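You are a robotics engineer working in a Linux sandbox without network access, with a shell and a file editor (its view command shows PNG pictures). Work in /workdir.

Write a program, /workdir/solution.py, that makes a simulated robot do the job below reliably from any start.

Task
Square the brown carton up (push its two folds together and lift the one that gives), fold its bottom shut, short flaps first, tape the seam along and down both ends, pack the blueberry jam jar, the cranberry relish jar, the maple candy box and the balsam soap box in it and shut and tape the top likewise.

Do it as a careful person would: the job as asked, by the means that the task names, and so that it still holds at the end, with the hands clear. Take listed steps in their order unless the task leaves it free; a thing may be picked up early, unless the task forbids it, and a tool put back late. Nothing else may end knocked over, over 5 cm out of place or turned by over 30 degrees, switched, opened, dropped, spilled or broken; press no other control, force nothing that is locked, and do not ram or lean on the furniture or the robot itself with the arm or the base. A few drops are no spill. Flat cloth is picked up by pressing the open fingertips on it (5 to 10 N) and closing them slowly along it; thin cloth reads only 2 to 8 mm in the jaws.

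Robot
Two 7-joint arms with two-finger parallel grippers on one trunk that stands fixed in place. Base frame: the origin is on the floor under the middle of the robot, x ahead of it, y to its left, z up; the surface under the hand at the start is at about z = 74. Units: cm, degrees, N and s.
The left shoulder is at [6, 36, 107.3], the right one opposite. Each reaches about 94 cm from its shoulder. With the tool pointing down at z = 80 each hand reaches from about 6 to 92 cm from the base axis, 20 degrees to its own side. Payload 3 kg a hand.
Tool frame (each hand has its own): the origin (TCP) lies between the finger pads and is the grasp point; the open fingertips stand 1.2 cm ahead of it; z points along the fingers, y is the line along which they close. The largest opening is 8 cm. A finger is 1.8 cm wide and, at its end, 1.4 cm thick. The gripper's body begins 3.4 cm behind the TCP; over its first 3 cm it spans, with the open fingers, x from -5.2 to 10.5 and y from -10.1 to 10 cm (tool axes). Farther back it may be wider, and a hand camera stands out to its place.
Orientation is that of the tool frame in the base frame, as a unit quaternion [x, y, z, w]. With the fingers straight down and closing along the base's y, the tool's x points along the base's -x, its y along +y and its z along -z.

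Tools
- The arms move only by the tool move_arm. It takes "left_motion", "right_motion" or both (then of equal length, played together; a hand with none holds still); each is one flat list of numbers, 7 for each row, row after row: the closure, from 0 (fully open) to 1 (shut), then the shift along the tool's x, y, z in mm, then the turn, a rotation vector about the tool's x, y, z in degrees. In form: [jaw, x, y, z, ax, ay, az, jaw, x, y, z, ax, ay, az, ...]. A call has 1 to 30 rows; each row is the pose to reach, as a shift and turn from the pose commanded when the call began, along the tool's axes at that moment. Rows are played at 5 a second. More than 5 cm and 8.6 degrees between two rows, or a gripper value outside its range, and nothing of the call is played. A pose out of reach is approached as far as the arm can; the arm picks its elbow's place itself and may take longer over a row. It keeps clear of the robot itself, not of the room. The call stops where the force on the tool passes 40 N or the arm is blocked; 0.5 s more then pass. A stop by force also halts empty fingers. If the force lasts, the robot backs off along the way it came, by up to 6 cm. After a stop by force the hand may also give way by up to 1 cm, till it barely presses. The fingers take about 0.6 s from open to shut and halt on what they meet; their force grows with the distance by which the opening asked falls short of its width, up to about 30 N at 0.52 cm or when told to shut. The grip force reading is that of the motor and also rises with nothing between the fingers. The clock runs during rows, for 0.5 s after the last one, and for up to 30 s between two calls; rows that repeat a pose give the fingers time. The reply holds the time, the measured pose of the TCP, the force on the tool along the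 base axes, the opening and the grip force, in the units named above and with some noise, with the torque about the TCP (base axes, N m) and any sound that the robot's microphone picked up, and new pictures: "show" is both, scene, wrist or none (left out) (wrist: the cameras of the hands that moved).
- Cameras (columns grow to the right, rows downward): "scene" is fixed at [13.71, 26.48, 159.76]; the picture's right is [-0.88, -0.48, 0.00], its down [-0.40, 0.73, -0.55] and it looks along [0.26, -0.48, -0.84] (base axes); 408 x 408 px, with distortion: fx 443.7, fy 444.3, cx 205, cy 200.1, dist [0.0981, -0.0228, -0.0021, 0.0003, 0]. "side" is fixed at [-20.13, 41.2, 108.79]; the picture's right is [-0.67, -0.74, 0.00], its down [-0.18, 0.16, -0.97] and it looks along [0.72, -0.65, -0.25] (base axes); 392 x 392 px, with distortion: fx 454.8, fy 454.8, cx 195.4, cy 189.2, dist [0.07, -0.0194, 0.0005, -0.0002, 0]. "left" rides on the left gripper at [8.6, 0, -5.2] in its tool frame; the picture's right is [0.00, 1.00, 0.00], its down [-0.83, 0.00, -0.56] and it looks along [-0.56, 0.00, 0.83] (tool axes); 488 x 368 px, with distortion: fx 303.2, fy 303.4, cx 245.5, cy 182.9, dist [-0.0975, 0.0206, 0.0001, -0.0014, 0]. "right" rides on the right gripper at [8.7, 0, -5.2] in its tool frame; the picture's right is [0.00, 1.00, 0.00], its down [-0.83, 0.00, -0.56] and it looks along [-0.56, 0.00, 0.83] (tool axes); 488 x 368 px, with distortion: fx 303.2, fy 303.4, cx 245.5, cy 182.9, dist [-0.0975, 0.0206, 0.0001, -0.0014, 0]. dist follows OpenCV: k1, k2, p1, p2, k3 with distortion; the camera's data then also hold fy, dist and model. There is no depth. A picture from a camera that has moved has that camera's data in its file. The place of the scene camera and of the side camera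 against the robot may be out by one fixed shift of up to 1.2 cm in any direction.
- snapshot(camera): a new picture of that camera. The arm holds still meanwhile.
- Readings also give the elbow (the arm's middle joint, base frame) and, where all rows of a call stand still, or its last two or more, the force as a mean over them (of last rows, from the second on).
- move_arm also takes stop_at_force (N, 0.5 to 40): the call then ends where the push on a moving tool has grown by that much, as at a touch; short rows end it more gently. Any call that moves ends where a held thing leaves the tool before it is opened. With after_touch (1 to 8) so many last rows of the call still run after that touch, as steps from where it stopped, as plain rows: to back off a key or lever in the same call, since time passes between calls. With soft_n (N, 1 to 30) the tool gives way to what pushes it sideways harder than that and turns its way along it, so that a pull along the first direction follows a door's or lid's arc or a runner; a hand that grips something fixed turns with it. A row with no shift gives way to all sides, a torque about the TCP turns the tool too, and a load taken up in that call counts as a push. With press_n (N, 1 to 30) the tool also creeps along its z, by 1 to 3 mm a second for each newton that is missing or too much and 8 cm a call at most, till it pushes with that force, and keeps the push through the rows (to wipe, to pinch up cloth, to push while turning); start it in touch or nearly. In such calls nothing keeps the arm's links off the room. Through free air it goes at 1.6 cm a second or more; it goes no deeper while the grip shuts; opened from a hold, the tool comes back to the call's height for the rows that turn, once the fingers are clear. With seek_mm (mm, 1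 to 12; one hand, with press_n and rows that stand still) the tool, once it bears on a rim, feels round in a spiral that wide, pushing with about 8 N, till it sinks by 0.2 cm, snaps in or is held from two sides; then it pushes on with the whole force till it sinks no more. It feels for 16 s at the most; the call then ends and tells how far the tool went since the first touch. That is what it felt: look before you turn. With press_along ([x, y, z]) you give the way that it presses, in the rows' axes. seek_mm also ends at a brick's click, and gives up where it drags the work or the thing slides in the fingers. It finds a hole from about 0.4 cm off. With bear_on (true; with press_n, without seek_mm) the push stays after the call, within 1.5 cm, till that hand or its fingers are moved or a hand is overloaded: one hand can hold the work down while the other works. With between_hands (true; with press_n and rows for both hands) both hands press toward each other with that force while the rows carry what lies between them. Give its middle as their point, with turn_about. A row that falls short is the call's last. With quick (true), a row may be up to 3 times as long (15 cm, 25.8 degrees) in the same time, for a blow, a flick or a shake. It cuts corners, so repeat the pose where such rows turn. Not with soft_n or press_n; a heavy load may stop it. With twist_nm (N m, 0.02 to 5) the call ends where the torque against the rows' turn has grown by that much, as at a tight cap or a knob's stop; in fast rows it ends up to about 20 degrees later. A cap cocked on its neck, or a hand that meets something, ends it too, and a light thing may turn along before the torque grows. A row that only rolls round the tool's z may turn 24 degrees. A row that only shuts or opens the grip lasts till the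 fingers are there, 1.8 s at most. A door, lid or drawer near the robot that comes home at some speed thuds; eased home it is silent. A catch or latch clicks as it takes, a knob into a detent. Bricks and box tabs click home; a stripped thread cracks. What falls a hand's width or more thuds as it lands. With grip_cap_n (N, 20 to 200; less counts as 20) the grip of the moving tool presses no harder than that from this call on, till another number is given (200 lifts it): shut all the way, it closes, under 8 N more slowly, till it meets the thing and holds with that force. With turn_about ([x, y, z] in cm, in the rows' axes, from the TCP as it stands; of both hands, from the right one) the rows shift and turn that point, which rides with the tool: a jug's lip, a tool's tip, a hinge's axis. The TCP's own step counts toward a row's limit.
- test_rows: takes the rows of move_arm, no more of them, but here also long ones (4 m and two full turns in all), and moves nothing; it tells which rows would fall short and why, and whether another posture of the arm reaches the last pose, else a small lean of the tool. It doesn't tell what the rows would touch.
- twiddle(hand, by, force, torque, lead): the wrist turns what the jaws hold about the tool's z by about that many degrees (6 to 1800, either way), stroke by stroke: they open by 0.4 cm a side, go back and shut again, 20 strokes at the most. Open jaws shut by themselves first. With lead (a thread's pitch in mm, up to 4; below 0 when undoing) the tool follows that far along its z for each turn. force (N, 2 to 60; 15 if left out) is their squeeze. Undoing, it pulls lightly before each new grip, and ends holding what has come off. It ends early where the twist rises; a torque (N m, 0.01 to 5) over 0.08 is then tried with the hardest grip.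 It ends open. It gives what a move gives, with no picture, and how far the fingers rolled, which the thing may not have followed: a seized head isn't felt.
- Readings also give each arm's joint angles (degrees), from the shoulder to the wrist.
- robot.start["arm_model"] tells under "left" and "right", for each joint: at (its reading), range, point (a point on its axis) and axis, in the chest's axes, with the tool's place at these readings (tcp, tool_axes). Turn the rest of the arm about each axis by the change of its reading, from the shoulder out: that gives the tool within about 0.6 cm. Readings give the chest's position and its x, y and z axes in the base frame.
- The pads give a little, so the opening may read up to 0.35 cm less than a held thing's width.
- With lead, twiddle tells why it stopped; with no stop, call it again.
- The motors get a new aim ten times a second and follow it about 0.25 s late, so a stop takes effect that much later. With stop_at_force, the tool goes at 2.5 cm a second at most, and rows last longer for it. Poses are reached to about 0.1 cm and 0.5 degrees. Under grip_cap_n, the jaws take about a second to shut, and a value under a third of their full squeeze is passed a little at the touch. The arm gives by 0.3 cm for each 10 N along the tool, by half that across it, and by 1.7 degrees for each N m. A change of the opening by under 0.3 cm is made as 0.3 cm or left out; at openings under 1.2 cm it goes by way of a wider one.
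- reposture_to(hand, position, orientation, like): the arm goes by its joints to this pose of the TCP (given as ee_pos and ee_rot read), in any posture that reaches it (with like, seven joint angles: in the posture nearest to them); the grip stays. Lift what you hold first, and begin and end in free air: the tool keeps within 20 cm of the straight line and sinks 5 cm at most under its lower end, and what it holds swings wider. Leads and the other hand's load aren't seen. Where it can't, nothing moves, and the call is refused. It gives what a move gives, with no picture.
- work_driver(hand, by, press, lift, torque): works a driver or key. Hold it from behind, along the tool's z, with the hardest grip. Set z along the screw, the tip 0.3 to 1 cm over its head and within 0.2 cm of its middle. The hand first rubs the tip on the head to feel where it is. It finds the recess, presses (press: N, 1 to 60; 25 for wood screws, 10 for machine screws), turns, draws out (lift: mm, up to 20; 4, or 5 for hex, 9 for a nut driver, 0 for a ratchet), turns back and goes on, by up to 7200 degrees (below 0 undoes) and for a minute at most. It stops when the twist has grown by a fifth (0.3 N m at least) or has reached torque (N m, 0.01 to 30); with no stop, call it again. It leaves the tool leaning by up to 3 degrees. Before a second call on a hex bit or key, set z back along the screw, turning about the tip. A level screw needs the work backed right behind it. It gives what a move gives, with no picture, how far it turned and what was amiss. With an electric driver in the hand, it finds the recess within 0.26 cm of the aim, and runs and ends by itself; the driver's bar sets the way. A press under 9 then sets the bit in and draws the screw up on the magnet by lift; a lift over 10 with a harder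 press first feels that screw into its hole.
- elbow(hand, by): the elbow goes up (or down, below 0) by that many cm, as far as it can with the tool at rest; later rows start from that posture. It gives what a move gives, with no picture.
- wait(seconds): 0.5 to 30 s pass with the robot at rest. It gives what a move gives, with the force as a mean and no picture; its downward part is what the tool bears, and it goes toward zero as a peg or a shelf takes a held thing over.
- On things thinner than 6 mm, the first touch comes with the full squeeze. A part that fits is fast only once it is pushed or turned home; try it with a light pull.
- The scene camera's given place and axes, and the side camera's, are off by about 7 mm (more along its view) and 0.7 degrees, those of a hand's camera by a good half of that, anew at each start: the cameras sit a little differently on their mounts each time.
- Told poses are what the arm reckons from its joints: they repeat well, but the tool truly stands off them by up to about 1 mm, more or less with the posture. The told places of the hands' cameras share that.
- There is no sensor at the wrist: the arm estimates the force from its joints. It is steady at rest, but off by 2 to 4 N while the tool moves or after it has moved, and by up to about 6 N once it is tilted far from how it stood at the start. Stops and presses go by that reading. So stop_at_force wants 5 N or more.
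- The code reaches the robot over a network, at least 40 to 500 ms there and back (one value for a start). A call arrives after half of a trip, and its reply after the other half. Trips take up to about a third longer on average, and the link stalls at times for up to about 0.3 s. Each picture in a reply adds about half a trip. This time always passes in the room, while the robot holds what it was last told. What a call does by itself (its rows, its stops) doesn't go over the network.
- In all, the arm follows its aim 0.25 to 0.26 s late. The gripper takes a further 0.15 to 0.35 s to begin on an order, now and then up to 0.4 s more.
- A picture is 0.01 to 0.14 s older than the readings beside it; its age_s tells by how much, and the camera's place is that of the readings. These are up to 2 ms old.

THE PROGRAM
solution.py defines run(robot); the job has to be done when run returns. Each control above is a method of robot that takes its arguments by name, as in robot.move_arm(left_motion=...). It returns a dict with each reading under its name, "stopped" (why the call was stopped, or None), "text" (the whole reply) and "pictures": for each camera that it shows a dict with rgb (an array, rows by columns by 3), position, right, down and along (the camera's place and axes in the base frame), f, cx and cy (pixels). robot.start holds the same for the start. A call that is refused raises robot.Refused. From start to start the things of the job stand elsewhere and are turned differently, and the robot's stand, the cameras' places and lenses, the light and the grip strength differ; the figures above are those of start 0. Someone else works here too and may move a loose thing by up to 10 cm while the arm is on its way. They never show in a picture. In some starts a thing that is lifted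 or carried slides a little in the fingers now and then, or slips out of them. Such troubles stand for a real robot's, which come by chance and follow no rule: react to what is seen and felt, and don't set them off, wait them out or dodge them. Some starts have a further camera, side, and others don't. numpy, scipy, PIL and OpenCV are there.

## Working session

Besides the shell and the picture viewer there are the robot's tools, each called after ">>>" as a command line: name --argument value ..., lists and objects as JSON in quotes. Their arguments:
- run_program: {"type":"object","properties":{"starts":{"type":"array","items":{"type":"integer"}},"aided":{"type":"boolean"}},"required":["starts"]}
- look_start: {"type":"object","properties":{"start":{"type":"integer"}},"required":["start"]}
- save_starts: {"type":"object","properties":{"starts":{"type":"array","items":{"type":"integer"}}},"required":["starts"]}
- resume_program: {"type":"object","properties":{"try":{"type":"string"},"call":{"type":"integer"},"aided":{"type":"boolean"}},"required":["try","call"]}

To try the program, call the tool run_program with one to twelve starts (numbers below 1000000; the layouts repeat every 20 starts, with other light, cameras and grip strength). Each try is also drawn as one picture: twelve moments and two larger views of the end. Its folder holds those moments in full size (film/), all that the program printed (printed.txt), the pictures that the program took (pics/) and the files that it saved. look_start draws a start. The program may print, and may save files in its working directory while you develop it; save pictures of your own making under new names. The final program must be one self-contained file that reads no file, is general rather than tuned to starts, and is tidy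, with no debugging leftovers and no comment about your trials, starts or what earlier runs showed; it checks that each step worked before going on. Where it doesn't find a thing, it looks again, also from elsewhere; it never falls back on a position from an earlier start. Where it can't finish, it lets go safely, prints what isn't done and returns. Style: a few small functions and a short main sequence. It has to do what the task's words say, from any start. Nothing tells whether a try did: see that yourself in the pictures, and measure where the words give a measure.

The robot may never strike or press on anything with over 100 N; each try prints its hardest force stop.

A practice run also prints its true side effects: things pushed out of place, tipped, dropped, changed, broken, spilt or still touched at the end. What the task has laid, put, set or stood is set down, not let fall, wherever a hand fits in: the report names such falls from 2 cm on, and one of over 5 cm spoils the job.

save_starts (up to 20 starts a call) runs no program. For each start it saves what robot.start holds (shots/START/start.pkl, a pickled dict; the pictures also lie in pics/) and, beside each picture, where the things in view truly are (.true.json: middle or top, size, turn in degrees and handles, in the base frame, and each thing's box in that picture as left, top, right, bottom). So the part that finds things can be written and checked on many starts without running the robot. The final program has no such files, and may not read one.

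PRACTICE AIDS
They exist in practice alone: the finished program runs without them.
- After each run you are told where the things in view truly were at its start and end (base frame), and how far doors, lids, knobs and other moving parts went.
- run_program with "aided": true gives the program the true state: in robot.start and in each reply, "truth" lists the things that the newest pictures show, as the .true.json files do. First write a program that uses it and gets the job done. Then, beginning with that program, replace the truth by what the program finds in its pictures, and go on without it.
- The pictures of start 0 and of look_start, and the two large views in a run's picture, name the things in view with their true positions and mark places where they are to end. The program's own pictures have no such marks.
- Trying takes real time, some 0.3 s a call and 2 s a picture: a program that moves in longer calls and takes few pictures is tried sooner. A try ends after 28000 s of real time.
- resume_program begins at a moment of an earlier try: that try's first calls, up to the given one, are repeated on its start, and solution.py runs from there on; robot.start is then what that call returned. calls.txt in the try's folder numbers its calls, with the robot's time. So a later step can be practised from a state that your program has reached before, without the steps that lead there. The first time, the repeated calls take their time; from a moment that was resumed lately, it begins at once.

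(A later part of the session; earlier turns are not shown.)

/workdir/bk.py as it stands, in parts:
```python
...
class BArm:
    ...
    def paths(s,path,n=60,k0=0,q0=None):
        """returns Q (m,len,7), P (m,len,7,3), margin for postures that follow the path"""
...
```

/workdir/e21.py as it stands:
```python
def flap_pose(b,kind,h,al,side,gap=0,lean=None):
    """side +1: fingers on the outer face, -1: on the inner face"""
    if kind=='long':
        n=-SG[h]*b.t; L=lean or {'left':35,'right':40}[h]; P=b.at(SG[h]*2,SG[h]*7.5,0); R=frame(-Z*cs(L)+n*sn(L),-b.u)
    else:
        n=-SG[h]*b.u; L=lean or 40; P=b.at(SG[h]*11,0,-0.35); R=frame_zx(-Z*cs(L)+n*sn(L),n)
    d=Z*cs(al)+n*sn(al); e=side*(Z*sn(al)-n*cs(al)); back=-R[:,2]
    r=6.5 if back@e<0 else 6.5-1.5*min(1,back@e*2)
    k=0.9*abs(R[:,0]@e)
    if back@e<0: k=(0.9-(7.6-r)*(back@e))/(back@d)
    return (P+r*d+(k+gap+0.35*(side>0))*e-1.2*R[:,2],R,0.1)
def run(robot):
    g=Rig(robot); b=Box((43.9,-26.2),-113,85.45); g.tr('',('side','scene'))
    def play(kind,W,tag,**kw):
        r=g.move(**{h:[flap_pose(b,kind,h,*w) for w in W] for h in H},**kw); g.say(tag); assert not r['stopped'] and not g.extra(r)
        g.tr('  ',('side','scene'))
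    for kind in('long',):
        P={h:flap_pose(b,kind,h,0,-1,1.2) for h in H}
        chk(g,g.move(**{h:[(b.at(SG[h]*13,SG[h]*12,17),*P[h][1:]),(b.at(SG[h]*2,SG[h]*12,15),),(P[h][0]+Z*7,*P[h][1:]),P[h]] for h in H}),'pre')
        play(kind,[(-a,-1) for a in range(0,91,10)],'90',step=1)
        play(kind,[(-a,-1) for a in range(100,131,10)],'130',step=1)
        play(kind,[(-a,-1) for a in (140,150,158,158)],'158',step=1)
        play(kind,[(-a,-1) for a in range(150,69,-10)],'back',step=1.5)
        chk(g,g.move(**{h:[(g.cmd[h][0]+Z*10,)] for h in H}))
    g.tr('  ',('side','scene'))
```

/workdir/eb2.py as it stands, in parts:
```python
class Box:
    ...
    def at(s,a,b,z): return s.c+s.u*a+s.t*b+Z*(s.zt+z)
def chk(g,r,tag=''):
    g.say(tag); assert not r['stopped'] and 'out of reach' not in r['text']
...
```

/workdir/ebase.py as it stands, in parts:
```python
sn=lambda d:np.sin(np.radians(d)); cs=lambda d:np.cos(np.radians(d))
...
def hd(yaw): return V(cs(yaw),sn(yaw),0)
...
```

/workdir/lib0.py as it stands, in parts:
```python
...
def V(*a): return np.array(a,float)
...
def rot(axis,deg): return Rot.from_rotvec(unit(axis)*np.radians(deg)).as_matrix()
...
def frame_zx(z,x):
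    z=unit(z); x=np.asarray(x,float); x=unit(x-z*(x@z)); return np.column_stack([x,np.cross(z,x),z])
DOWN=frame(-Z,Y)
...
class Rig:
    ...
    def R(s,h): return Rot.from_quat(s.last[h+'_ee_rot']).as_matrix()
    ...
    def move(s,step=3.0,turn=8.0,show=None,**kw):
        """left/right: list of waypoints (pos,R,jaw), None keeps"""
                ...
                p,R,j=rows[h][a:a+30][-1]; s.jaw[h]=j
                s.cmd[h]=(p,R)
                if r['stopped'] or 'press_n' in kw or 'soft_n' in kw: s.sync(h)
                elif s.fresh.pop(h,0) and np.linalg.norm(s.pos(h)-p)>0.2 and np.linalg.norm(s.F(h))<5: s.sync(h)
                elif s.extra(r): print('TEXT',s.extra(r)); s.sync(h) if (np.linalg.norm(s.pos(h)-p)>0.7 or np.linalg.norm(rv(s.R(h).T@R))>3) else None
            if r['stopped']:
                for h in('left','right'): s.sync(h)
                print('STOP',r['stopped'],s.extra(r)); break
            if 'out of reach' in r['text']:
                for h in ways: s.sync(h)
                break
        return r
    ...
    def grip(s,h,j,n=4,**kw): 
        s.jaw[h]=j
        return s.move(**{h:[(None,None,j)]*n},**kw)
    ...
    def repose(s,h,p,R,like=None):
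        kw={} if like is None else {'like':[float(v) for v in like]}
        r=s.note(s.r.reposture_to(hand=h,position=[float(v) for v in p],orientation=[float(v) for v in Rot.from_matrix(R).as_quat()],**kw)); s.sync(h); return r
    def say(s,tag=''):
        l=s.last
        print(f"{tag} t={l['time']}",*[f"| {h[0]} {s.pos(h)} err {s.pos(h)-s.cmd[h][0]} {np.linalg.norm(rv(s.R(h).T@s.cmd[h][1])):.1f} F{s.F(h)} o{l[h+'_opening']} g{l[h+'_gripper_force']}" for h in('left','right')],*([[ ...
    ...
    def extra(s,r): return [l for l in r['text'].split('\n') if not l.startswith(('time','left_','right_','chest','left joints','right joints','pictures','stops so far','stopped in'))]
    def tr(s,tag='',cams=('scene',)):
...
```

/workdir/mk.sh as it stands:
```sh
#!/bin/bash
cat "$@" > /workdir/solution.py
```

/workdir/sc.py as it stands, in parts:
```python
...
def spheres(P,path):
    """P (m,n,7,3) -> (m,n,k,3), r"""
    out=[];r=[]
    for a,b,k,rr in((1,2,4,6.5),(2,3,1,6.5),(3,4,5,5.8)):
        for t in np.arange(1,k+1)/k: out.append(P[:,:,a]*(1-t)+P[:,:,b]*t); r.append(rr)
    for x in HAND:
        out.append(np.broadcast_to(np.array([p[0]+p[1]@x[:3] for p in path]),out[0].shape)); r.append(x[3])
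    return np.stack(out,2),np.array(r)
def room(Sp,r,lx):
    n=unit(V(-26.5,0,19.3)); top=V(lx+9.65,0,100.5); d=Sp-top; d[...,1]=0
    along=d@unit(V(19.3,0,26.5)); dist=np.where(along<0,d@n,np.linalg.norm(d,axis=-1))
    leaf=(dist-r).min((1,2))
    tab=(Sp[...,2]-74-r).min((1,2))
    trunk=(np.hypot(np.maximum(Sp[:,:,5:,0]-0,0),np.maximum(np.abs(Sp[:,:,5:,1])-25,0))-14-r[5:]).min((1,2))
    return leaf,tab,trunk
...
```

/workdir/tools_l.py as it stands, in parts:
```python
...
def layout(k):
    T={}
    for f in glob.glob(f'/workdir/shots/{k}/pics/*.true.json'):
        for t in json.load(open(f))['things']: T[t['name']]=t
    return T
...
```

>>> resume_program --try "037_start14" --call 130 --aided true

```text
start 14: the program crashed; ended at 283 s after 17 calls; force stops 1, the hardest at 55 N; side effects: none; picture: runs/038_start14/film.png
truly, at the start (base frame, cm): brown carton middle [47.6, -17.6, 74.2], turned -94.0 degrees; blueberry jam jar middle [63.4, 6.1, 76.8], turned 159.0 degrees; brown carton inside top [42.7, -17.3, 81.8], turned -94.0 degrees; cranberry relish jar middle [64.2, 14.7, 76.8], turned -90.0 degrees; maple candy box middle [42.0, 3.3, 75.5], turned -137.0 degrees; balsam soap box middle [44.9, 17.2, 75.5], turned -153.0 degrees; brown carton back wall middle [46.5, -32.6, 75.1], turned to 178.0 degrees (shut 90.0, open 0.0); brown carton back bottom flap middle [37.1, -31.9, 75.1], turned to 0.0 degrees (shut 90.0, open 0.0); brown carton right wall middle [46.2, -36.1, 74.4], turned to 2.0 degrees (shut 90.0, open 0.0); brown carton back top flap middle [55.8, -33.3, 75.1], turned to 0.0 degrees (shut 90.0, open 0.0); brown carton right bottom flap middle [37.2, -35.4, 74.4], turned to -0.0 degrees (shut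 90.0, open 0.0); brown carton left wall middle [47.9, -14.1, 74.8], turned to 2.0 degrees (shut 90.0, open 0.0); brown carton front bottom flap middle [38.3, -16.9, 74.2], turned to 0.0 degrees (shut 90.0, open 0.0); brown carton left bottom flap middle [38.9, -13.4, 74.8], turned to 0.0 degrees (shut 90.0, open 0.0); brown carton right top flap middle [55.2, -36.8, 74.4], turned to -0.0 degrees (shut 90.0, open 0.0); brown carton front top flap middle [57.0, -18.3, 74.2], turned to 0.0 degrees (shut 90.0, open 0.0)
truly, at the end (base frame, cm): brown carton middle [50.9, -29.2, 79.7], turned -114.0 degrees; blueberry jam jar middle [63.4, 6.1, 76.8], turned 159.0 degrees; brown carton inside top [43.9, -26.1, 74.8], turned -114.0 degrees; cranberry relish jar middle [64.2, 14.7, 76.8], turned -90.0 degrees; maple candy box middle [42.0, 3.3, 75.5], turned -137.0 degrees; balsam soap box middle [44.9, 17.2, 75.5], turned -153.0 degrees; brown carton front top flap middle [50.9, -29.2, 89.1], turned to 0.8 degrees (shut 90.0, open 0.0); brown carton back top flap middle [36.9, -23.2, 89.1], turned to 0.8 degrees (shut 90.0, open 0.0); brown carton left top flap middle [49.8, -12.4, 85.2], turned to -86.3 degrees (shut 90.0, open 0.0); brown carton right top flap middle [37.9, -40.0, 85.1], turned to -87.1 degrees (shut 90.0, open 0.0); brown carton left wall middle [48.3, -15.9, 79.7], turned to 89.4 degrees (shut 90.0, open 0.0); brown carton right wall middle [39.4, -36.5, 79.7], turned to 89.4 degrees (shut 90.0, open 0.0); brown carton back wall middle [36.8, -23.2, 79.7], turned to 90.6 degrees (shut 90.0, open 0.0); brown carton left bottom flap middle [46.8, -19.5, 74.6], turned to 89.9 degrees (shut 90.0, open 0.0); brown carton right bottom flap middle [40.9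, -32.9, 74.6], turned to 89.9 degrees (shut 90.0, open 0.0); brown carton front bottom flap middle [47.4, -27.7, 74.2], turned to 90.2 degrees (shut 90.0, open 0.0)
truly, parts that move: brown carton back wall turns from 90 (shut) to 0 (open) degrees: 178 at the start, 90.6 to 178 on the way, 90.6 at the end; brown carton back bottom flap turns from 90 (shut) to 0 (open) degrees: 0 at the start, 0 to 90.3 on the way, 90.2 at the end; brown carton right wall turns from 90 (shut) to 0 (open) degrees: 2 at the start, 2 to 89.4 on the way, 89.4 at the end; brown carton back top flap turns from 90 (shut) to 0 (open) degrees: 0 at the start, 0 to 0.9 on the way, 0.8 at the end; brown carton right bottom flap turns from 90 (shut) to 0 (open) degrees: -0 at the start, -0 to 90.2 on the way, 89.9 at the end; brown carton left wall turns from 90 (shut) to 0 (open) degrees: 2 at the start, 2 to 89.5 on the way, 89.4 at the end; brown carton front bottom flap turns from 90 (shut) to 0 (open) degrees: 0 at the start, 0 to 90.3 on the way, 90.2 at the end; brown carton left bottom flap turns from 90 (shut) to 0 (open) degrees: 0 at the start, 0 to 90 on the way, 89.9 at the end
9.3, 79.7], -114.0, 90) None
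130 t=270.7 | l [ 50.11 -11.75  82.97] err [0.11 0.09 0.16] 0.3 F[-0.5 -0.2  4.9] o7.28 g0.1 | r [ 37.74 -40.66  82.86] err [-0.06 -0.1   0.05] 0.3 F[-1.   1.2  1.5] o7.19 g0.0 [9, 42, 35, 111, 36, 28, 70] [71, 62, -85, 162, 101, 99, 22]
   babo=90 bato=1 bawa=91 frbo=90 frto=1 lebo=90 leto=-130 lewa=89 ribo=90 rito=-131 riwa=89 ([51.0, -29.2, 79.7], -114.0, 90) None
158 t=273.1 | l [ 49.58 -13.08  81.67] err [0.2  0.2  0.13] 0.3 F[-1.   4.8  2.3] o7.28 g0.1 | r [ 38.29 -39.28  81.56] err [-0.13 -0.16  0.02] 0.3 F[-1.4 -2.9 -1. ] o7.19 g0.0 [11, 44, 35, 109, 36, 27, 71] [73, 62, -82, 162, 105, 98, 23]
   babo=90 bato=1 bawa=91 frbo=90 frto=1 lebo=90 leto=-158 lewa=89 ribo=90 rito=-160 riwa=89 ([51.0, -29.2, 79.7], -114.0, 90) None
back t=276.4 | l [ 50.26 -11.3   88.46] err [ 0.03 -0.02 -0.  ] 0.4 F[-3.  -0.4  0.8] o7.28 g0.0 | r [ 37.46 -41.19  88.49] err [-0.11 -0.07  0.03] 0.3 F[ 0.5 -0.7 -2. ] o7.19 g0.0 [8, 35, 36, 112, 37, 34, 73] [77, 64, -98, 163, 92, 103, 26]
   babo=90 bato=1 bawa=91 frbo=90 frto=1 lebo=90 leto=-86 lewa=89 ribo=90 rito=-87 riwa=89 ([50.9, -29.2, 79.7], -114.0, 90) None
 t=278.8 | l [ 50.25 -11.26  98.47] err [0.02 0.02 0.01] 0.3 F[-1.3 -1.4  1.3] o7.28 g0.1 | r [ 37.61 -41.14  98.49] err [ 0.04 -0.02  0.03] 0.3 F[-0.2 -0.2 -1.3] o7.19 g0.0 [6, 23, 37, 112, 38, 43, 80] [82, 68, -118, 161, 78, 111, 34]
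STOP stopped in row 13 (right hand): the force on the tool passed its limit at 55 N (the readings are from after the stop) (hand on the other arm); the commanded pose is now the measured one []
pre t=283.1 | l [ 43.95 -20.49 102.3 ] err [0. 0. 0.] 0.0 F[ 0.  -0.2  0.2] o7.28 g0.0 | r [ 45.01 -31.53 102.17] err [0. 0. 0.] 0.0 F[-0.7  0.1 -2.9] o7.19 g0.1 [14, 24, 46, 109, -28, 37, 86] [87, 37, -104, 131, 51, 105, 8]
Traceback (most recent call last):
  File "solution.py", line 248, in run
    chk(g,g.move(**{h:[(g.cmd[h][0]*V(1,1,0)+Z*103,),(P[h][0]+Z*9,*P[h][1:]),P[h]] for h in H}),'pre')
    ~~~^^^^^^^^^^^^^^^^^^^^^^^^^^^^^^^^^^^^^^^^^^^^^^^^^^^^^^^^^^^^^^^^^^^^^^^^^^^^^^^^^^^^^^^^^^^^^^^
  File "solution.py", line 199, in chk
    g.say(tag); assert not r['stopped'] and 'out of reach' not in r['text']
                       ^^^^^^^^^^^^^^^^^^^^^^^^^^^^^^^^^^^^^^^^^^^^^^^^^^^^
AssertionError
```

```bash
cd /workdir; tail -6 runs/038_start14/calls.txt; python3 - <<'E'
s=open('e21.py').read()
s=s.replace("b.at({'left':3,'right':-3}[h],SG[h]*7.5,0)","b.at(SG[h]*2,SG[h]*7.5,0)")
s=s.replace("for kind in('short','long'):","for kind in('long',):")
s=s.replace("[(g.cmd[h][0]*V(1,1,0)+Z*103,),(P[h][0]+Z*9,*P[h][1:]),P[h]]","[(b.at(SG[h]*13,SG[h]*12,17),*P[h][1:]),(b.at(SG[h]*2,SG[h]*12,15),),(P[h][0]+Z*7,*P[h][1:]),P[h]]")
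open('e21.py','w').write(s)
E
./mk.sh lib0.py ebase.py eb2.py e21.py
```

```text
142 273.7 s snapshot
143 276.4 s move_arm
144 276.6 s snapshot
145 277.0 s snapshot
146 278.8 s move_arm
147 283.1 s move_arm
```

>>> resume_program --try "038_start14" --call 146 --aided true

```text
start 14: the program crashed; ended at 284 s after 3 calls; force stops 0; side effects: none; picture: runs/039_start14/film.png
truly, at the start (base frame, cm): brown carton middle [47.6, -17.6, 74.2], turned -94.0 degrees; blueberry jam jar middle [63.4, 6.1, 76.8], turned 159.0 degrees; brown carton inside top [42.7, -17.3, 81.8], turned -94.0 degrees; cranberry relish jar middle [64.2, 14.7, 76.8], turned -90.0 degrees; maple candy box middle [42.0, 3.3, 75.5], turned -137.0 degrees; balsam soap box middle [44.9, 17.2, 75.5], turned -153.0 degrees; brown carton back wall middle [46.5, -32.6, 75.1], turned to 178.0 degrees (shut 90.0, open 0.0); brown carton back bottom flap middle [37.1, -31.9, 75.1], turned to 0.0 degrees (shut 90.0, open 0.0); brown carton right wall middle [46.2, -36.1, 74.4], turned to 2.0 degrees (shut 90.0, open 0.0); brown carton back top flap middle [55.8, -33.3, 75.1], turned to 0.0 degrees (shut 90.0, open 0.0); brown carton right bottom flap middle [37.2, -35.4, 74.4], turned to -0.0 degrees (shut 90.0, open 0.0); brown carton left wall middle [47.9, -14.1, 74.8], turned to 2.0 degrees (shut 90.0, open 0.0); brown carton front bottom flap middle [38.3, -16.9, 74.2], turned to 0.0 degrees (shut 90.0, open 0.0); brown carton left bottom flap middle [38.9, -13.4, 74.8], turned to 0.0 degrees (shut 90.0, open 0.0); brown carton right top flap middle [55.2, -36.8, 74.4], turned to -0.0 degrees (shut 90.0, open 0.0); brown carton front top flap middle [57.0,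 -18.3, 74.2], turned to 0.0 degrees (shut 90.0, open 0.0)
truly, at the end (base frame, cm): brown carton middle [50.9, -29.2, 79.7], turned -114.0 degrees; blueberry jam jar middle [63.4, 6.1, 76.8], turned 159.0 degrees; brown carton inside top [43.9, -26.1, 74.8], turned -114.0 degrees; cranberry relish jar middle [64.2, 14.7, 76.8], turned -90.0 degrees; maple candy box middle [42.0, 3.3, 75.5], turned -137.0 degrees; balsam soap box middle [44.9, 17.2, 75.5], turned -153.0 degrees; brown carton front top flap middle [50.9, -29.2, 89.1], turned to 0.8 degrees (shut 90.0, open 0.0); brown carton back top flap middle [36.9, -23.2, 89.1], turned to 0.8 degrees (shut 90.0, open 0.0); brown carton right top flap middle [37.9, -40.0, 85.1], turned to -87.1 degrees (shut 90.0, open 0.0); brown carton left top flap middle [49.8, -12.4, 85.2], turned to -86.3 degrees (shut 90.0, open 0.0); brown carton right wall middle [39.4, -36.5, 79.7], turned to 89.4 degrees (shut 90.0, open 0.0); brown carton back wall middle [36.8, -23.2, 79.7], turned to 90.6 degrees (shut 90.0, open 0.0); brown carton left wall middle [48.3, -15.9, 79.7], turned to 89.4 degrees (shut 90.0, open 0.0); red tape gun middle [53.6, -55.6, 76.9], turned 23.0 degrees; brown carton right bottom flap middle [40.9, -32.9, 74.6], turned to 89.9 degrees (shut 90.0, open 0.0); brown carton left bottom flap middle [46.8, -19.5, 74.6], turned to 89.9 degrees (shut 90.0, open 0.0)
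truly, parts that move: brown carton back wall turns from 90 (shut) to 0 (open) degrees: 178 at the start, 90.6 to 178 on the way, 90.6 at the end; brown carton back bottom flap turns from 90 (shut) to 0 (open) degrees: 0 at the start, 0 to 90.2 on the way, 90.2 at the end; brown carton right wall turns from 90 (shut) to 0 (open) degrees: 2 at the start, 2 to 89.4 on the way, 89.4 at the end; brown carton back top flap turns from 90 (shut) to 0 (open) degrees: 0 at the start, 0 to 0.8 on the way, 0.8 at the end; brown carton right bottom flap turns from 90 (shut) to 0 (open) degrees: -0 at the start, -0 to 89.9 on the way, 89.9 at the end; brown carton left wall turns from 90 (shut) to 0 (open) degrees: 2 at the start, 2 to 89.4 on the way, 89.4 at the end; brown carton front bottom flap turns from 90 (shut) to 0 (open) degrees: 0 at the start, 0 to 90.2 on the way, 90.2 at the end; brown carton left bottom flap turns from 90 (shut) to 0 (open) degrees: 0 at the start, 0 to 89.9 on the way, 89.9 at the end
 babo=90 bato=1 bawa=91 frbo=90 frto=1 lebo=90 leto=-86 lewa=89 ribo=90 rito=-87 riwa=89 ([50.9, -29.2, 79.7], -114.0, 90) None
pre t=283.9 | l [ 37.16 -11.15 102.17] err [0. 0. 0.] 0.0 F[ 0.2 -0.6 -1.3] o7.28 g0.2 | r [ 50.86 -40.31 101.92] err [0. 0. 0.] 0.0 F[-0.7 -2.3 -2.8] o7.19 g0.1 [20, -2, 36, 136, -51, 23, 78] [56, 34, -77, 109, 29, 106, -11]
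Traceback (most recent call last):
  File "solution.py", line 248, in run
    chk(g,g.move(**{h:[(b.at(SG[h]*13,SG[h]*12,17),*P[h][1:]),(b.at(SG[h]*2,SG[h]*12,15),),(P[h][0]+Z*7,*P[h][1:]),P[h]] for h in H}),'pre')
    ~~~^^^^^^^^^^^^^^^^^^^^^^^^^^^^^^^^^^^^^^^^^^^^^^^^^^^^^^^^^^^^^^^^^^^^^^^^^^^^^^^^^^^^^^^^^^^^^^^^^^^^^^^^^^^^^^^^^^^^^^^^^^^^^^^^^^^^^
  File "solution.py", line 199, in chk
    g.say(tag); assert not r['stopped'] and 'out of reach' not in r['text']
                       ^^^^^^^^^^^^^^^^^^^^^^^^^^^^^^^^^^^^^^^^^^^^^^^^^^^^
AssertionError
```

```bash
cd /workdir && python3 - <<'E'
s=open('lib0.py').read()
s=s.replace("            if 'out of reach' in r['text']:\n","            if 'out of reach' in r['text']:\n                print('REACH',s.extra(r))\n")
open('lib0.py','w').write(s)
s=open('e21.py').read()
s=s.replace("[(b.at(SG[h]*13,SG[h]*12,17),*P[h][1:]),(b.at(SG[h]*2,SG[h]*12,15),),(P[h][0]+Z*7,*P[h][1:]),P[h]]","[(b.at(SG[h]*13,SG[h]*7,12),*P[h][1:]),(b.at(SG[h]*2,SG[h]*7,11),),(P[h][0]+Z*3.5,*P[h][1:]),P[h]]")
s=s.replace("{'left':35,'right':40}","{'left':28,'right':40}")
open('e21.py','w').write(s)
E
cat > sc6.py <<'E'
from sc import *
exec(open('e21.py').read().split('def run')[0])
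for c,yaw in(((44,-26),-112),((42,-14),-115),((49,-34),-90),((46,-24),-112)):
    b=Box(c,yaw,85.45); print(c,yaw)
    for kind in('short','long'):
     for h in H:
      for L in((20,28,40) if kind=='long' else (30,40)):
        path=[flap_pose(b,kind,h,-a,-1,lean=L) for a in range(0,161,20)]+[flap_pose(b,kind,h,a,1,lean=L) for a in range(-100,41,20)]
        r=BA[h].paths(path,60,4)
        if r is None: print(h,L,None); continue
        Q,P,m=r; Sp,rr=spheres(P,path); lf,tb,tk=room(Sp,rr,72)
        sc=np.minimum(np.minimum(m/2,lf),np.minimum(tb+5,tk)); i=sc.argmax()
        print(kind,h,L,'m %.0f leaf %.0f tab %.1f trunk %.0f'%(m[i],lf[i],tb[i],tk[i]),Q[i,0].round(),Q[i,9].round())
E
python3 sc6.py; ./mk.sh lib0.py ebase.py eb2.py e21.py
```

```text
(44, -26) -112
short left 30 m 32 leaf 6 tab 5.7 trunk 6 [ 38.  27.  10. 107.  38.  38.  87.] [ 31.  40.  12. 109.  45.  30.  69.]
short left 40 m 42 leaf 6 tab 6.5 trunk 9 [ 24.  30.  25. 109.  45.  36.  77.] [ 18.  40.  24. 111.  49.  31.  61.]
short right 30 m 3 leaf 18 tab 5.7 trunk 3 [-141.   34.  124.  171.    5.   25.   94.] [-96.  28.  69. 166.  29.   7.  54.]
short right 40 m 3 leaf 19 tab 6.5 trunk 3 [ 41. -34. -58. 170.  27.  25.  74.] [  70.  -33. -106.  166.   25.   16.   51.]
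long left 20 m 16 leaf 23 tab -0.1 trunk 5 [  5.  50.  69. 108. -76.  59.  84.] [ 15.  63.  53. 110. -97.  50. 103.]
long left 28 m 12 leaf 27 tab 3.4 trunk 2 [  0.  60.  77. 111. -94.  67.  92.] [   5.   69.   67.  117. -111.   66.  107.]
long left 40 m 8 leaf 27 tab 3.6 trunk -2 [  -2.   72.   84.  116. -117.   79.   98.] [   1.   78.   74.  124. -128.   81.  111.]
long right 20 m 36 leaf 2 tab 1.4 trunk 9 [-77.  20.  82. 135. -12.  61.  37.] [-45.  48.  44. 121. -36.  48.  47.]
long right 28 m 42 leaf 4 tab 5.6 trunk 12 [-70.  25.  75. 130. -11.  69.  37.] [-48.  48.  50. 115. -28.  62.  41.]
long right 40 m 33 leaf 4 tab 6.8 trunk 9 [ 71.  56. -82. 117.  51. 108. -16.] [ 51.  66. -65. 101.  57. 102. -15.]
(42, -14) -115
short left 30 m 41 leaf 7 tab 5.7 trunk 6 [  6.  17.  35. 126.  34.  36.  78.] [  5.  34.  30. 126.  34.  25.  63.]
short left 40 m 47 leaf 7 tab 6.5 trunk 7 [ -4.  21.  44. 126.  43.  37.  67.] [ -6.  35.  37. 125.  40.  31.  55.]
short right 30 m 6 leaf 21 tab 5.7 trunk 9 [-83.  40. 107. 152. 133. -24.  -4.] [-62.  22.  67. 161. 118.   7.  -2.]
short right 40 m 9 leaf 21 tab 6.5 trunk 9 [  88.  -24. -101.  157. -123.  -18. -135.] [  91.  -48. -133.  157. -131.   -5. -162.]
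long left 20 m 15 leaf 24 tab -0.1 trunk 3 [-24.  55.  87. 131. -86.  62.  86.] [ -12.   69.   64.  133. -115.   59.  104.]
long left 28 m 14 leaf 28 tab 3.4 trunk 1 [ -25.   66.   90.  135. -102.   72.   91.] [ -20.   75.   73.  141. -123.   72.  105.]
long left 40 m 10 leaf 28 tab 3.6 trunk -3 [ -26.   74.   90.  140. -120.   79.   97.] [ -22.   79.   75.  148. -136.   83.  109.]
long right 20 m 35 leaf 4 tab 1.4 trunk 5 [-56.  10.  75. 136.   5.  55.  41.] [-28.  44.  39. 125. -25.  40.  54.]
long right 28 m 40 leaf 6 tab 5.6 trunk 9 [-53.  18.  70. 132.   3.  62.  43.] [-34.  43.  45. 120. -17.  53.  48.]
long right 40 m 46 leaf 5 tab 6.8 trunk 13 [-48.  26.  64. 126.   4.  72.  43.] [-34.  47.  47. 111. -10.  69.  43.]
(49, -34) -90
short left 30 m 22 leaf 8 tab 5.7 trunk 20 [  -5.   72.   74.   95.  -69.   43. -186.] [  -9.   75.   60.  103.  -77.   29. -185.]
short left 40 m 21 leaf 9 tab 6.5 trunk 20 [  -7.   74.   72.   99.  -72.   31. -186.] [ -13.   76.   60.  106.  -78.   17. -187.]
short right 30 m 37 leaf 8 tab 5.7 trunk 8 [ 65.  57. -93. 136.  75.  97.  21.] [ 42.  62. -71. 129.  83.  89.  10.]
short right 40 m 39 leaf 9 tab 6.5 trunk 10 [ 58.  53. -89. 134.  75. 103.  19.] [ 34.  60. -70. 125.  80.  98.   8.]
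long left 20 m 14 leaf 21 tab -0.1 trunk 6 [-142.  -54. -137.   72.  -58.   66.   91.] [-137.  -69. -142.   73.  -70.   56.  105.]
long left 28 m 8 leaf 25 tab 3.4 trunk 4 [ 35.  55.  49.  75. -72.  69.  98.] [ 42.  63.  40.  79. -77.  61. 111.]
long left 40 m 2 leaf 26 tab 3.6 trunk 2 [  26.   71.   72.   79. -107.   86.  105.] [  31.   77.   67.   83. -111.   85.  117.]
long right 20 m 25 leaf -3 tab 1.4 trunk 8 [ 72.  63. -87. 117.  54.  91. -39.] [ 55.  74. -63. 102.  65.  77. -36.]
long right 28 m 29 leaf -2 tab 5.6 trunk 11 [ 67.  60. -82. 111.  47.  96. -36.] [ 50.  70. -64.  94.  54.  88. -31.]
long right 40 m 30 leaf -3 tab 6.8 trunk 14 [ 58.  57. -74. 102.  38. 104. -32.] [ 40.  69. -59.  80.  44. 102. -26.]
(46, -24) -112
short left 30 m 36 leaf 5 tab 5.7 trunk 7 [ 40.  27.   6. 107.  40.  41.  83.] [ 33.  39.   8. 108.  48.  33.  66.]
short left 40 m 43 leaf 5 tab 6.5 trunk 10 [ 21.  30.  25. 108.  44.  38.  76.] [ 15.  40.  24. 110.  47.  33.  61.]
short right 30 m 5 leaf 17 tab 5.7 trunk 3 [-135.   29.  126.  168.   16.   22.   91.] [-86.  28.  67. 163.  43.   7.  48.]
short right 40 m 6 leaf 17 tab 6.5 trunk 4 [-130.   32.  119.  168.   32.   22.   74.] [-98.  29.  73. 163.  47.  17.  39.]
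long left 20 m 16 leaf 22 tab -0.1 trunk 5 [ 10.  37.  56. 111. -63.  46.  78.] [ 24.  51.  38. 111. -88.  36. 103.]
long left 28 m 14 leaf 25 tab 3.4 trunk 4 [ -4.  60.  79. 113. -95.  67.  90.] [   0.   70.   68.  120. -112.   66.  105.]
long left 40 m 10 leaf 26 tab 3.6 trunk 0 [  -7.   72.   84.  118. -117.   77.   96.] [  -4.   77.   74.  126. -129.   80.  109.]
long right 20 m 40 leaf 1 tab 1.4 trunk 11 [-67.  23.  75. 131. -13.  62.  41.] [-41.  50.  44. 117. -35.  50.  48.]
long right 28 m 46 leaf 2 tab 5.6 trunk 14 [-62.  28.  70. 125. -12.  70.  40.] [-44.  50.  49. 111. -27.  64.  42.]
long right 40 m 30 leaf 2 tab 6.8 trunk 10 [ 70.  59. -82. 112.  54. 111. -14.] [ 50.  68. -65.  96.  59. 104. -12.]
```

>>> resume_program --try "038_start14" --call 146 --aided true

```text
start 14: the program crashed; ended at 283 s after 3 calls; force stops 0; side effects: none; picture: runs/040_start14/film.png
truly, at the start (base frame, cm): brown carton middle [47.6, -17.6, 74.2], turned -94.0 degrees; blueberry jam jar middle [63.4, 6.1, 76.8], turned 159.0 degrees; brown carton inside top [42.7, -17.3, 81.8], turned -94.0 degrees; cranberry relish jar middle [64.2, 14.7, 76.8], turned -90.0 degrees; maple candy box middle [42.0, 3.3, 75.5], turned -137.0 degrees; balsam soap box middle [44.9, 17.2, 75.5], turned -153.0 degrees; brown carton back wall middle [46.5, -32.6, 75.1], turned to 178.0 degrees (shut 90.0, open 0.0); brown carton back bottom flap middle [37.1, -31.9, 75.1], turned to 0.0 degrees (shut 90.0, open 0.0); brown carton right wall middle [46.2, -36.1, 74.4], turned to 2.0 degrees (shut 90.0, open 0.0); brown carton back top flap middle [55.8, -33.3, 75.1], turned to 0.0 degrees (shut 90.0, open 0.0); brown carton right bottom flap middle [37.2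, -35.4, 74.4], turned to -0.0 degrees (shut 90.0, open 0.0); brown carton left wall middle [47.9, -14.1, 74.8], turned to 2.0 degrees (shut 90.0, open 0.0); brown carton front bottom flap middle [38.3, -16.9, 74.2], turned to 0.0 degrees (shut 90.0, open 0.0); brown carton left bottom flap middle [38.9, -13.4, 74.8], turned to 0.0 degrees (shut 90.0, open 0.0); brown carton right top flap middle [55.2, -36.8, 74.4], turned to -0.0 degrees (shut 90.0, open 0.0); brown carton front top flap middle [57.0, -18.3, 74.2], turned to 0.0 degrees (shut 90.0, open 0.0)
truly, at the end (base frame, cm): brown carton middle [50.9, -29.2, 79.7], turned -114.0 degrees; blueberry jam jar middle [63.4, 6.1, 76.8], turned 159.0 degrees; brown carton inside top [43.9, -26.1, 74.8], turned -114.0 degrees; cranberry relish jar middle [64.2, 14.7, 76.8], turned -90.0 degrees; maple candy box middle [42.0, 3.3, 75.5], turned -137.0 degrees; balsam soap box middle [44.9, 17.2, 75.5], turned -153.0 degrees; brown carton left top flap middle [49.8, -12.4, 85.2], turned to -86.3 degrees (shut 90.0, open 0.0); brown carton right top flap middle [37.9, -40.0, 85.1], turned to -87.1 degrees (shut 90.0, open 0.0); brown carton front top flap middle [50.9, -29.2, 89.1], turned to 0.8 degrees (shut 90.0, open 0.0); brown carton back top flap middle [36.9, -23.2, 89.1], turned to 0.8 degrees (shut 90.0, open 0.0); brown carton right wall middle [39.4, -36.5, 79.7], turned to 89.4 degrees (shut 90.0, open 0.0); brown carton left wall middle [48.3, -15.9, 79.7], turned to 89.4 degrees (shut 90.0, open 0.0); brown carton back wall middle [36.8, -23.2, 79.7], turned to 90.6 degrees (shut 90.0, open 0.0); brown carton right bottom flap middle [40.9, -32.9, 74.6], turned to 89.9 degrees (shut 90.0, open 0.0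); brown carton left bottom flap middle [46.8, -19.5, 74.6], turned to 89.9 degrees (shut 90.0, open 0.0); red tape gun middle [53.6, -55.6, 76.9], turned 23.0 degrees
truly, parts that move: brown carton back wall turns from 90 (shut) to 0 (open) degrees: 178 at the start, 90.6 to 178 on the way, 90.6 at the end; brown carton back bottom flap turns from 90 (shut) to 0 (open) degrees: 0 at the start, 0 to 0 on the way, 0 at the end; brown carton right wall turns from 90 (shut) to 0 (open) degrees: 2 at the start, 2 to 89.4 on the way, 89.4 at the end; brown carton back top flap turns from 90 (shut) to 0 (open) degrees: 0 at the start, 0 to 0.8 on the way, 0.8 at the end; brown carton right bottom flap turns from 90 (shut) to 0 (open) degrees: -0 at the start, -0 to 89.9 on the way, 89.9 at the end; brown carton left wall turns from 90 (shut) to 0 (open) degrees: 2 at the start, 2 to 89.4 on the way, 89.4 at the end; brown carton front bottom flap turns from 90 (shut) to 0 (open) degrees: 0 at the start, 0 to 90.2 on the way, 90.2 at the end; brown carton left bottom flap turns from 90 (shut) to 0 (open) degrees: 0 at the start, 0 to 89.9 on the way, 89.9 at the end
 bato=1 bawa=91 frbo=90 frto=1 lebo=90 leto=-86 lewa=89 ribo=90 rito=-87 riwa=89 ([50.9, -29.2, 79.7], -114.0, 90) ([43.9, -26.1, 74.8], -114.0)
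REACH ['left hand out of reach, approached as far as the arm can: row 14 (row 14: the arm would meet the other arm; short by 0.3 cm and 4.0 degrees)']
pre t=283.2 | l [ 42.74 -11.52  97.56] err [0. 0. 0.] 0.0 F[ 0.8  0.  -0.3] o7.28 g0.2 | r [ 45.2  -40.93  97.43] err [0. 0. 0.] 0.0 F[-0.7  0.  -2.8] o7.19 g0.1 [28, 10, 24, 128, -42, 24, 67] [67, 52, -90, 122, 40, 107, -26]
Traceback (most recent call last):
  File "solution.py", line 249, in run
    chk(g,g.move(**{h:[(b.at(SG[h]*13,SG[h]*7,12),*P[h][1:]),(b.at(SG[h]*2,SG[h]*7,11),),(P[h][0]+Z*3.5,*P[h][1:]),P[h]] for h in H}),'pre')
    ~~~^^^^^^^^^^^^^^^^^^^^^^^^^^^^^^^^^^^^^^^^^^^^^^^^^^^^^^^^^^^^^^^^^^^^^^^^^^^^^^^^^^^^^^^^^^^^^^^^^^^^^^^^^^^^^^^^^^^^^^^^^^^^^^^^^^^^^
  File "solution.py", line 200, in chk
    g.say(tag); assert not r['stopped'] and 'out of reach' not in r['text']
                       ^^^^^^^^^^^^^^^^^^^^^^^^^^^^^^^^^^^^^^^^^^^^^^^^^^^^
AssertionError
```

```bash
cd /workdir && grep -E "^(short|long|hold| t=)" runs/030_start14/printed.txt | sed 's/err[^F]*F/F/g' | cut -c1-260 | head -14; python3 - <<'E'
from tools_l import *
edge=[26,27,22,22,21,22,41,25,26,23,22,26,25,27,32,28,26,28,22,31]
for k in range(20):
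    T=layout(k); f=lambda n:next(((round(t['centre'][0]),round(t['centre'][1]),round(t['yaw'])) for m,t in T.items() if (m==n or (n!='brown carton' and n in m)) and 'centre' in t),None)
    print(k,edge[k],'C',f('brown carton'),'gun',f('gun'),'leaf',f('leaflet'),'|',*[f(n) for n in('blueberry','cranberry','candy','soap')])
E
```

```text
 t=80.6 | l [ 48.13 -15.62  98.26] F[-2.2 -1.   1.1] o0.33 g25.0 | r [ 39.78 -36.38  98.33] F[ 0.2 -1.4 -2.4] o0.33 g24.9 [37, 26, 16, 97, -9, 58, 34] [1, -31, -1, 163, -1, 48, 22]
short t=91.1 | l [ 47.34 -12.31  89.29] F[-1.  -3.6  5.2] o8.01 g0.0 | r [ 36.24 -37.9   89.59] F[-0.2  3.1 -1.4] o8.01 g0.1 [30, 27, 18, 112, 4, 36, 21] [4, -12, -16, 160, 16, 52, 1]
long t=103.0 | l [ 40.07 -27.73  94.35] F[-4.5  0.3  8.9] o7.99 g0.0 | r [ 48.48 -23.57  94.39] F[ 3.6 -3.2  6.8] o8.01 g0.1 [43, 33, 24, 100, -57, 38, 81] [13, 13, -5, 122, 20, 82, 21]
hold t=106.4 | l [ 40.8  -31.24  94.53] F[-6.  -5.5 14. ] o7.88 g0.1 | r [ 48.46 -23.54  94.37] F[ 3.4 -1.5  4.1] o8.01 g0.1 [48, 36, 14, 96, -100, 15, 101] [13, 12, -5, 122, 20, 82, 20]
 t=108.5 | l [ 41.13 -31.18  94.31] F[-1.8 -1.8 14.3] o8.01 g0.1 | r [ 55.66 -26.49 102.  ] F[-1.5 -0.3 -3.4] o8.01 g0.1 [47, 37, 14, 96, -101, 14, 102] [9, 18, -6, 101, 18, 98, 21]
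long babo=90 bato=-0 bawa=90 frbo=90 frto=3 lebo=90 lewa=90 ribo=90 rito=-0 riwa=90 ([36.3, -23.3, 87.1], -112.0, 90) ([43.4, -26.1, 92.1], -112.0)
 t=113.3 | l [ 41.14 -31.17  94.31] F[-1.8 -0.3 13.7] o8.01 g0.1 | r [ 49.74 -59.12  98.73] F[-1.3 -0.7 -1.9] o4.8 g0.1 [47, 37, 14, 96, -101, 14, 102] [-8, -6, -22, 141, 17, 36, -67]
 t=116.6 | l [ 41.14 -31.17  94.31] F[-0.5 -0.1 14.1] o8.01 g0.0 | r [ 49.7  -59.11  76.68] F[ 0.1 -0.9 -1.6] o4.8 g0.0 [47, 37, 14, 96, -101, 14, 102] [-14, 28, -10, 135, 66, 17, -109]
 t=119.0 | l [ 41.13 -31.18  94.31] F[-0.5 -0.3 13.3] o8.01 g0.0 | r [ 49.65 -59.07  76.71] F[-0.4  0.5  0.5] o2.2 g24.9 [47, 37, 14, 96, -101, 14, 102] [-14, 28, -10, 135, 66, 17, -109]
 t=121.9 | l [ 41.15 -31.2   94.31] F[-1.3 -1.2 14.1] o8.01 g0.0 | r [ 49.62 -59.15  91.63] F[-1.3 -1.8 -8.2] o2.2 g24.8 [47, 37, 14, 96, -101, 14, 102] [-4, 3, -24, 143, 29, 27, -77]
 t=127.3 | l [ 41.13 -31.17  94.31] F[-1.   0.4 16.1] o8.01 g0.2 | r [ 40.95 -54.1  114.74] F[-1.8 -1.1 -6. ] o2.2 g25.4 [47, 37, 14, 96, -101, 14, 102] [-9, 20, -21, 91, 1, 144, -28]
 t=132.6 | l [ 41.13 -31.19  94.31] F[-0.5 -0.3 12.9] o8.01 g0.1 | r [ 52.1   -4.99 113.73] F[-1.6 -1.7 -7.3] o2.2 g25.2 [47, 37, 14, 96, -101, 14, 102] [27, 36, -15, 71, 55, 136, 56]
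 t=155.2 | l [ 40.54 -31.2   96.36] F[-1.7 -1.   1.7] o8.01 g0.0 | r [ 48.24 -13.08 112.37] F[ 2.6  6.5 15.1] o2.62 g24.5
 t=157.8 | l [ 37.21 -25.74  94.34] F[ 0.  -0.8 12.4] o8.01 g0.2 | r [ 48.23 -13.08 112.36] F[ 2.5  6.4 14.8] o2.62 g24.9
0 26 C (43, -19, -90) gun None leaf (77, -26, -90) | (52, -3, -174) (48, 10, 71) (40, 0, -177) (35, 9, -167)
1 27 C None gun (47, -52, 12) leaf (82, -12, -91) | (59, 10, 61) (58, 22, -40) (43, 9, 104) (41, 21, 179)
2 22 C (39, -18, -86) gun (44, -55, 22) leaf (75, -20, -94) | (53, 1, -85) (54, 10, -114) (37, 2, -63) (39, 14, 29)
3 22 C None gun (43, -60, 25) leaf (74, -33, -82) | (50, -2, -100) (47, 15, -37) (37, 0, 63) (35, 13, -128)
4 21 C (40, -11, -101) gun None leaf (72, -17, -97) | (52, 14, 64) (52, 26, -179) (41, 10, 135) (37, 20, -4)
5 22 C (44, -11, -97) gun None leaf (75, -16, -97) | (49, 14, 161) (54, 26, -32) (31, 10, 90) (37, 24, 124)
6 41 C (61, -20, -106) gun None leaf None | (74, 4, 84) (74, 14, -109) (60, 4, 170) (56, 18, 60)
7 25 C (42, -10, -81) gun None leaf (77, -22, -100) | (52, 8, -65) (52, 16, -77) (32, 9, 148) (43, 13, -65)
8 26 C (42, -15, -80) gun (48, -50, 24) leaf (82, -14, -100) | (58, 3, -20) (55, 13, 150) (39, 4, -80) (45, 17, 51)
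9 23 C (39, -10, -11) gun (45, -37, 14) leaf (78, -11, -97) | (50, 14, -41) (54, 30, 58) (33, 12, 161) (39, 24, -111)
10 22 C (43, -14, -90) gun None leaf (77, -22, -90) | (51, 2, 144) (54, 17, -132) (37, 4, 136) (32, 15, 59)
11 26 C (48, -4, -90) gun None leaf (82, -12, -90) | (52, 15, 102) (53, 24, -40) (36, 19, 67) (44, 30, -169)
12 25 C (48, -18, -91) gun None leaf (78, -17, -76) | (59, 3, -84) (54, 14, -173) (39, -1, -167) (41, 16, -128)
13 27 C (42, -30, -62) gun (47, -64, 19) leaf None | (60, -6, -173) (57, 9, -96) (38, -7, 148) (43, 4, -96)
14 32 C (48, -18, -94) gun None leaf None | (63, 6, 159) (64, 15, -90) (42, 3, -137) (45, 17, -153)
15 28 C (48, -15, -69) gun None leaf None | (56, 11, -106) (52, 21, 79) (42, 10, -136) (40, 24, 1)
16 26 C (44, -18, -93) gun None leaf (82, -26, -90) | (59, -2, 32) (56, 17, -167) (44, 1, -15) (47, 12, -48)
17 28 C (51, -10, -104) gun None leaf None | (53, 10, -164) (59, 27, -134) (40, 9, -102) (44, 22, 72)
18 22 C (43, -14, -90) gun (44, -54, 10) leaf (77, -22, -90) | (47, 8, 122) (54, 16, 85) (31, 6, -172) (32, 15, 115)
19 31 C (54, -26, -100) gun (52, -61, 2) leaf None | (60, -7, 143) (58, 5, 168) (43, -2, 170) (43, 8, -155)
```

```bash
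cd /workdir
python3 - <<'E'
s=open('e21.py').read().split('def run')[0]
s+='''
def tool(f,pitch):
    return frame_zx(-Z*cs(pitch)+f*sn(pitch),f*cs(pitch)+Z*sn(pitch))
def run(robot):
    g=Rig(robot); b=Box((43.9,-26.2),-113.5,85.45); g.tr('',('side','scene'))
    def play(kind,W,tag,**kw):
        r=g.move(**{h:[flap_pose(b,kind,h,*w) for w in W] for h in H},**kw); g.say(tag); assert not r['stopped'] and not g.extra(r)
        g.tr('  ',('side',))
    kind='long'; P={h:flap_pose(b,kind,h,0,-1,1.2) for h in H}
    g.repose('right',b.at(15,12,17),P['right'][1],[13,13,-5,122,20,82,21])
    chk(g,g.move(**{h:[(b.at(SG[h]*13,SG[h]*9,13),*P[h][1:]),(b.at(SG[h]*2,SG[h]*7,11),),(P[h][0]+Z*3.5,*P[h][1:]),P[h]] for h in H}),'pre')
    play(kind,[(-a,-1) for a in range(0,91,10)],'90',step=1)
    play(kind,[(-a,-1) for a in (100,110,120,130,140,150,160,160)],'160',step=1)
    play(kind,[(-a,-1) for a in range(150,69,-10)],'back',step=1.5)
    chk(g,g.move(left=[(g.cmd['left'][0]+Z*6,),(V(48,-5,100),DOWN)],right=[(g.cmd['right'][0]+Z*8,),(V(48,-52,104),DOWN)]))
    g.tr('  ',('side','scene'))
    pack(g,b)
def pack(g,b):
    h='left'
    def carry(p,R,j0,path,p1,R1,j1):
        chk(g,g.move(left=[(V(*p[:2],94),R,j0),(p-R[:,2]*6,),(p,)],step=2.5),'at')
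        g.grip(h,1,7,grip_cap_n=20); g.say('held')
        chk(g,g.move(left=[(p+Z*2,),(V(*p[:2],96),)]+path+[(V(*p1[:2],96),R1),(p1+Z*2,)],step=2.5),'over'); g.tr('',('side',))
        r=g.move(left=[(p1,)],step=0.4,stop_at_force=6); g.say('down'); g.tr('',('side',)); print([(n,t['centre'],t.get('tilt')) for n,t in g.truth.items() if 'carton' not in n])
        g.grip(h,j1,5)
        chk(g,g.move(left=[(g.cmd[h][0]+Z*3,),(V(*p1[:2],96),)],step=2),'out'); g.tr('',('scene',))
    for c,sg in(((63.4,6.1),-1),((64.2,14.7),1)):
        carry(V(*c,79.8),tool(-X,18),0,[] if sg<0 else [(V(52,-8,96),tool(hd(80),18))],b.at(0,sg*3.3,0)*V(1,1,0)+Z*80.05,tool(sg*b.t,18),0.15)
    g.move(left=[(V(52,-8,96),tool(hd(80),18))])
    for c,yaw,L,sg in(((42,3.3),-137+360,9,1),((44.9,17.2),-153+360,7.5,-1)):
        f=hd(yaw); R1=rot(b.t,-sg*15)@tool(-b.t,0); print(R1[:,2]@b.u)
        carry(V(*c,76.9)-f*(L/2-0.7),tool(f,35),0.05,[],b.at(sg*5.7,2.3,-3.15),R1,0.28)
    g.tr('end',('side','scene'))
'''
open('e22.py','w').write(s)
E
./mk.sh lib0.py ebase.py eb2.py e22.py; python3 -c "
exec(open('solution.py').read())
b=Box((0,0),-113,0); print((rot(b.t,-15)@tool(-b.t,0))[:,2]@b.u)"
```

```text
0.25881904510252074
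```

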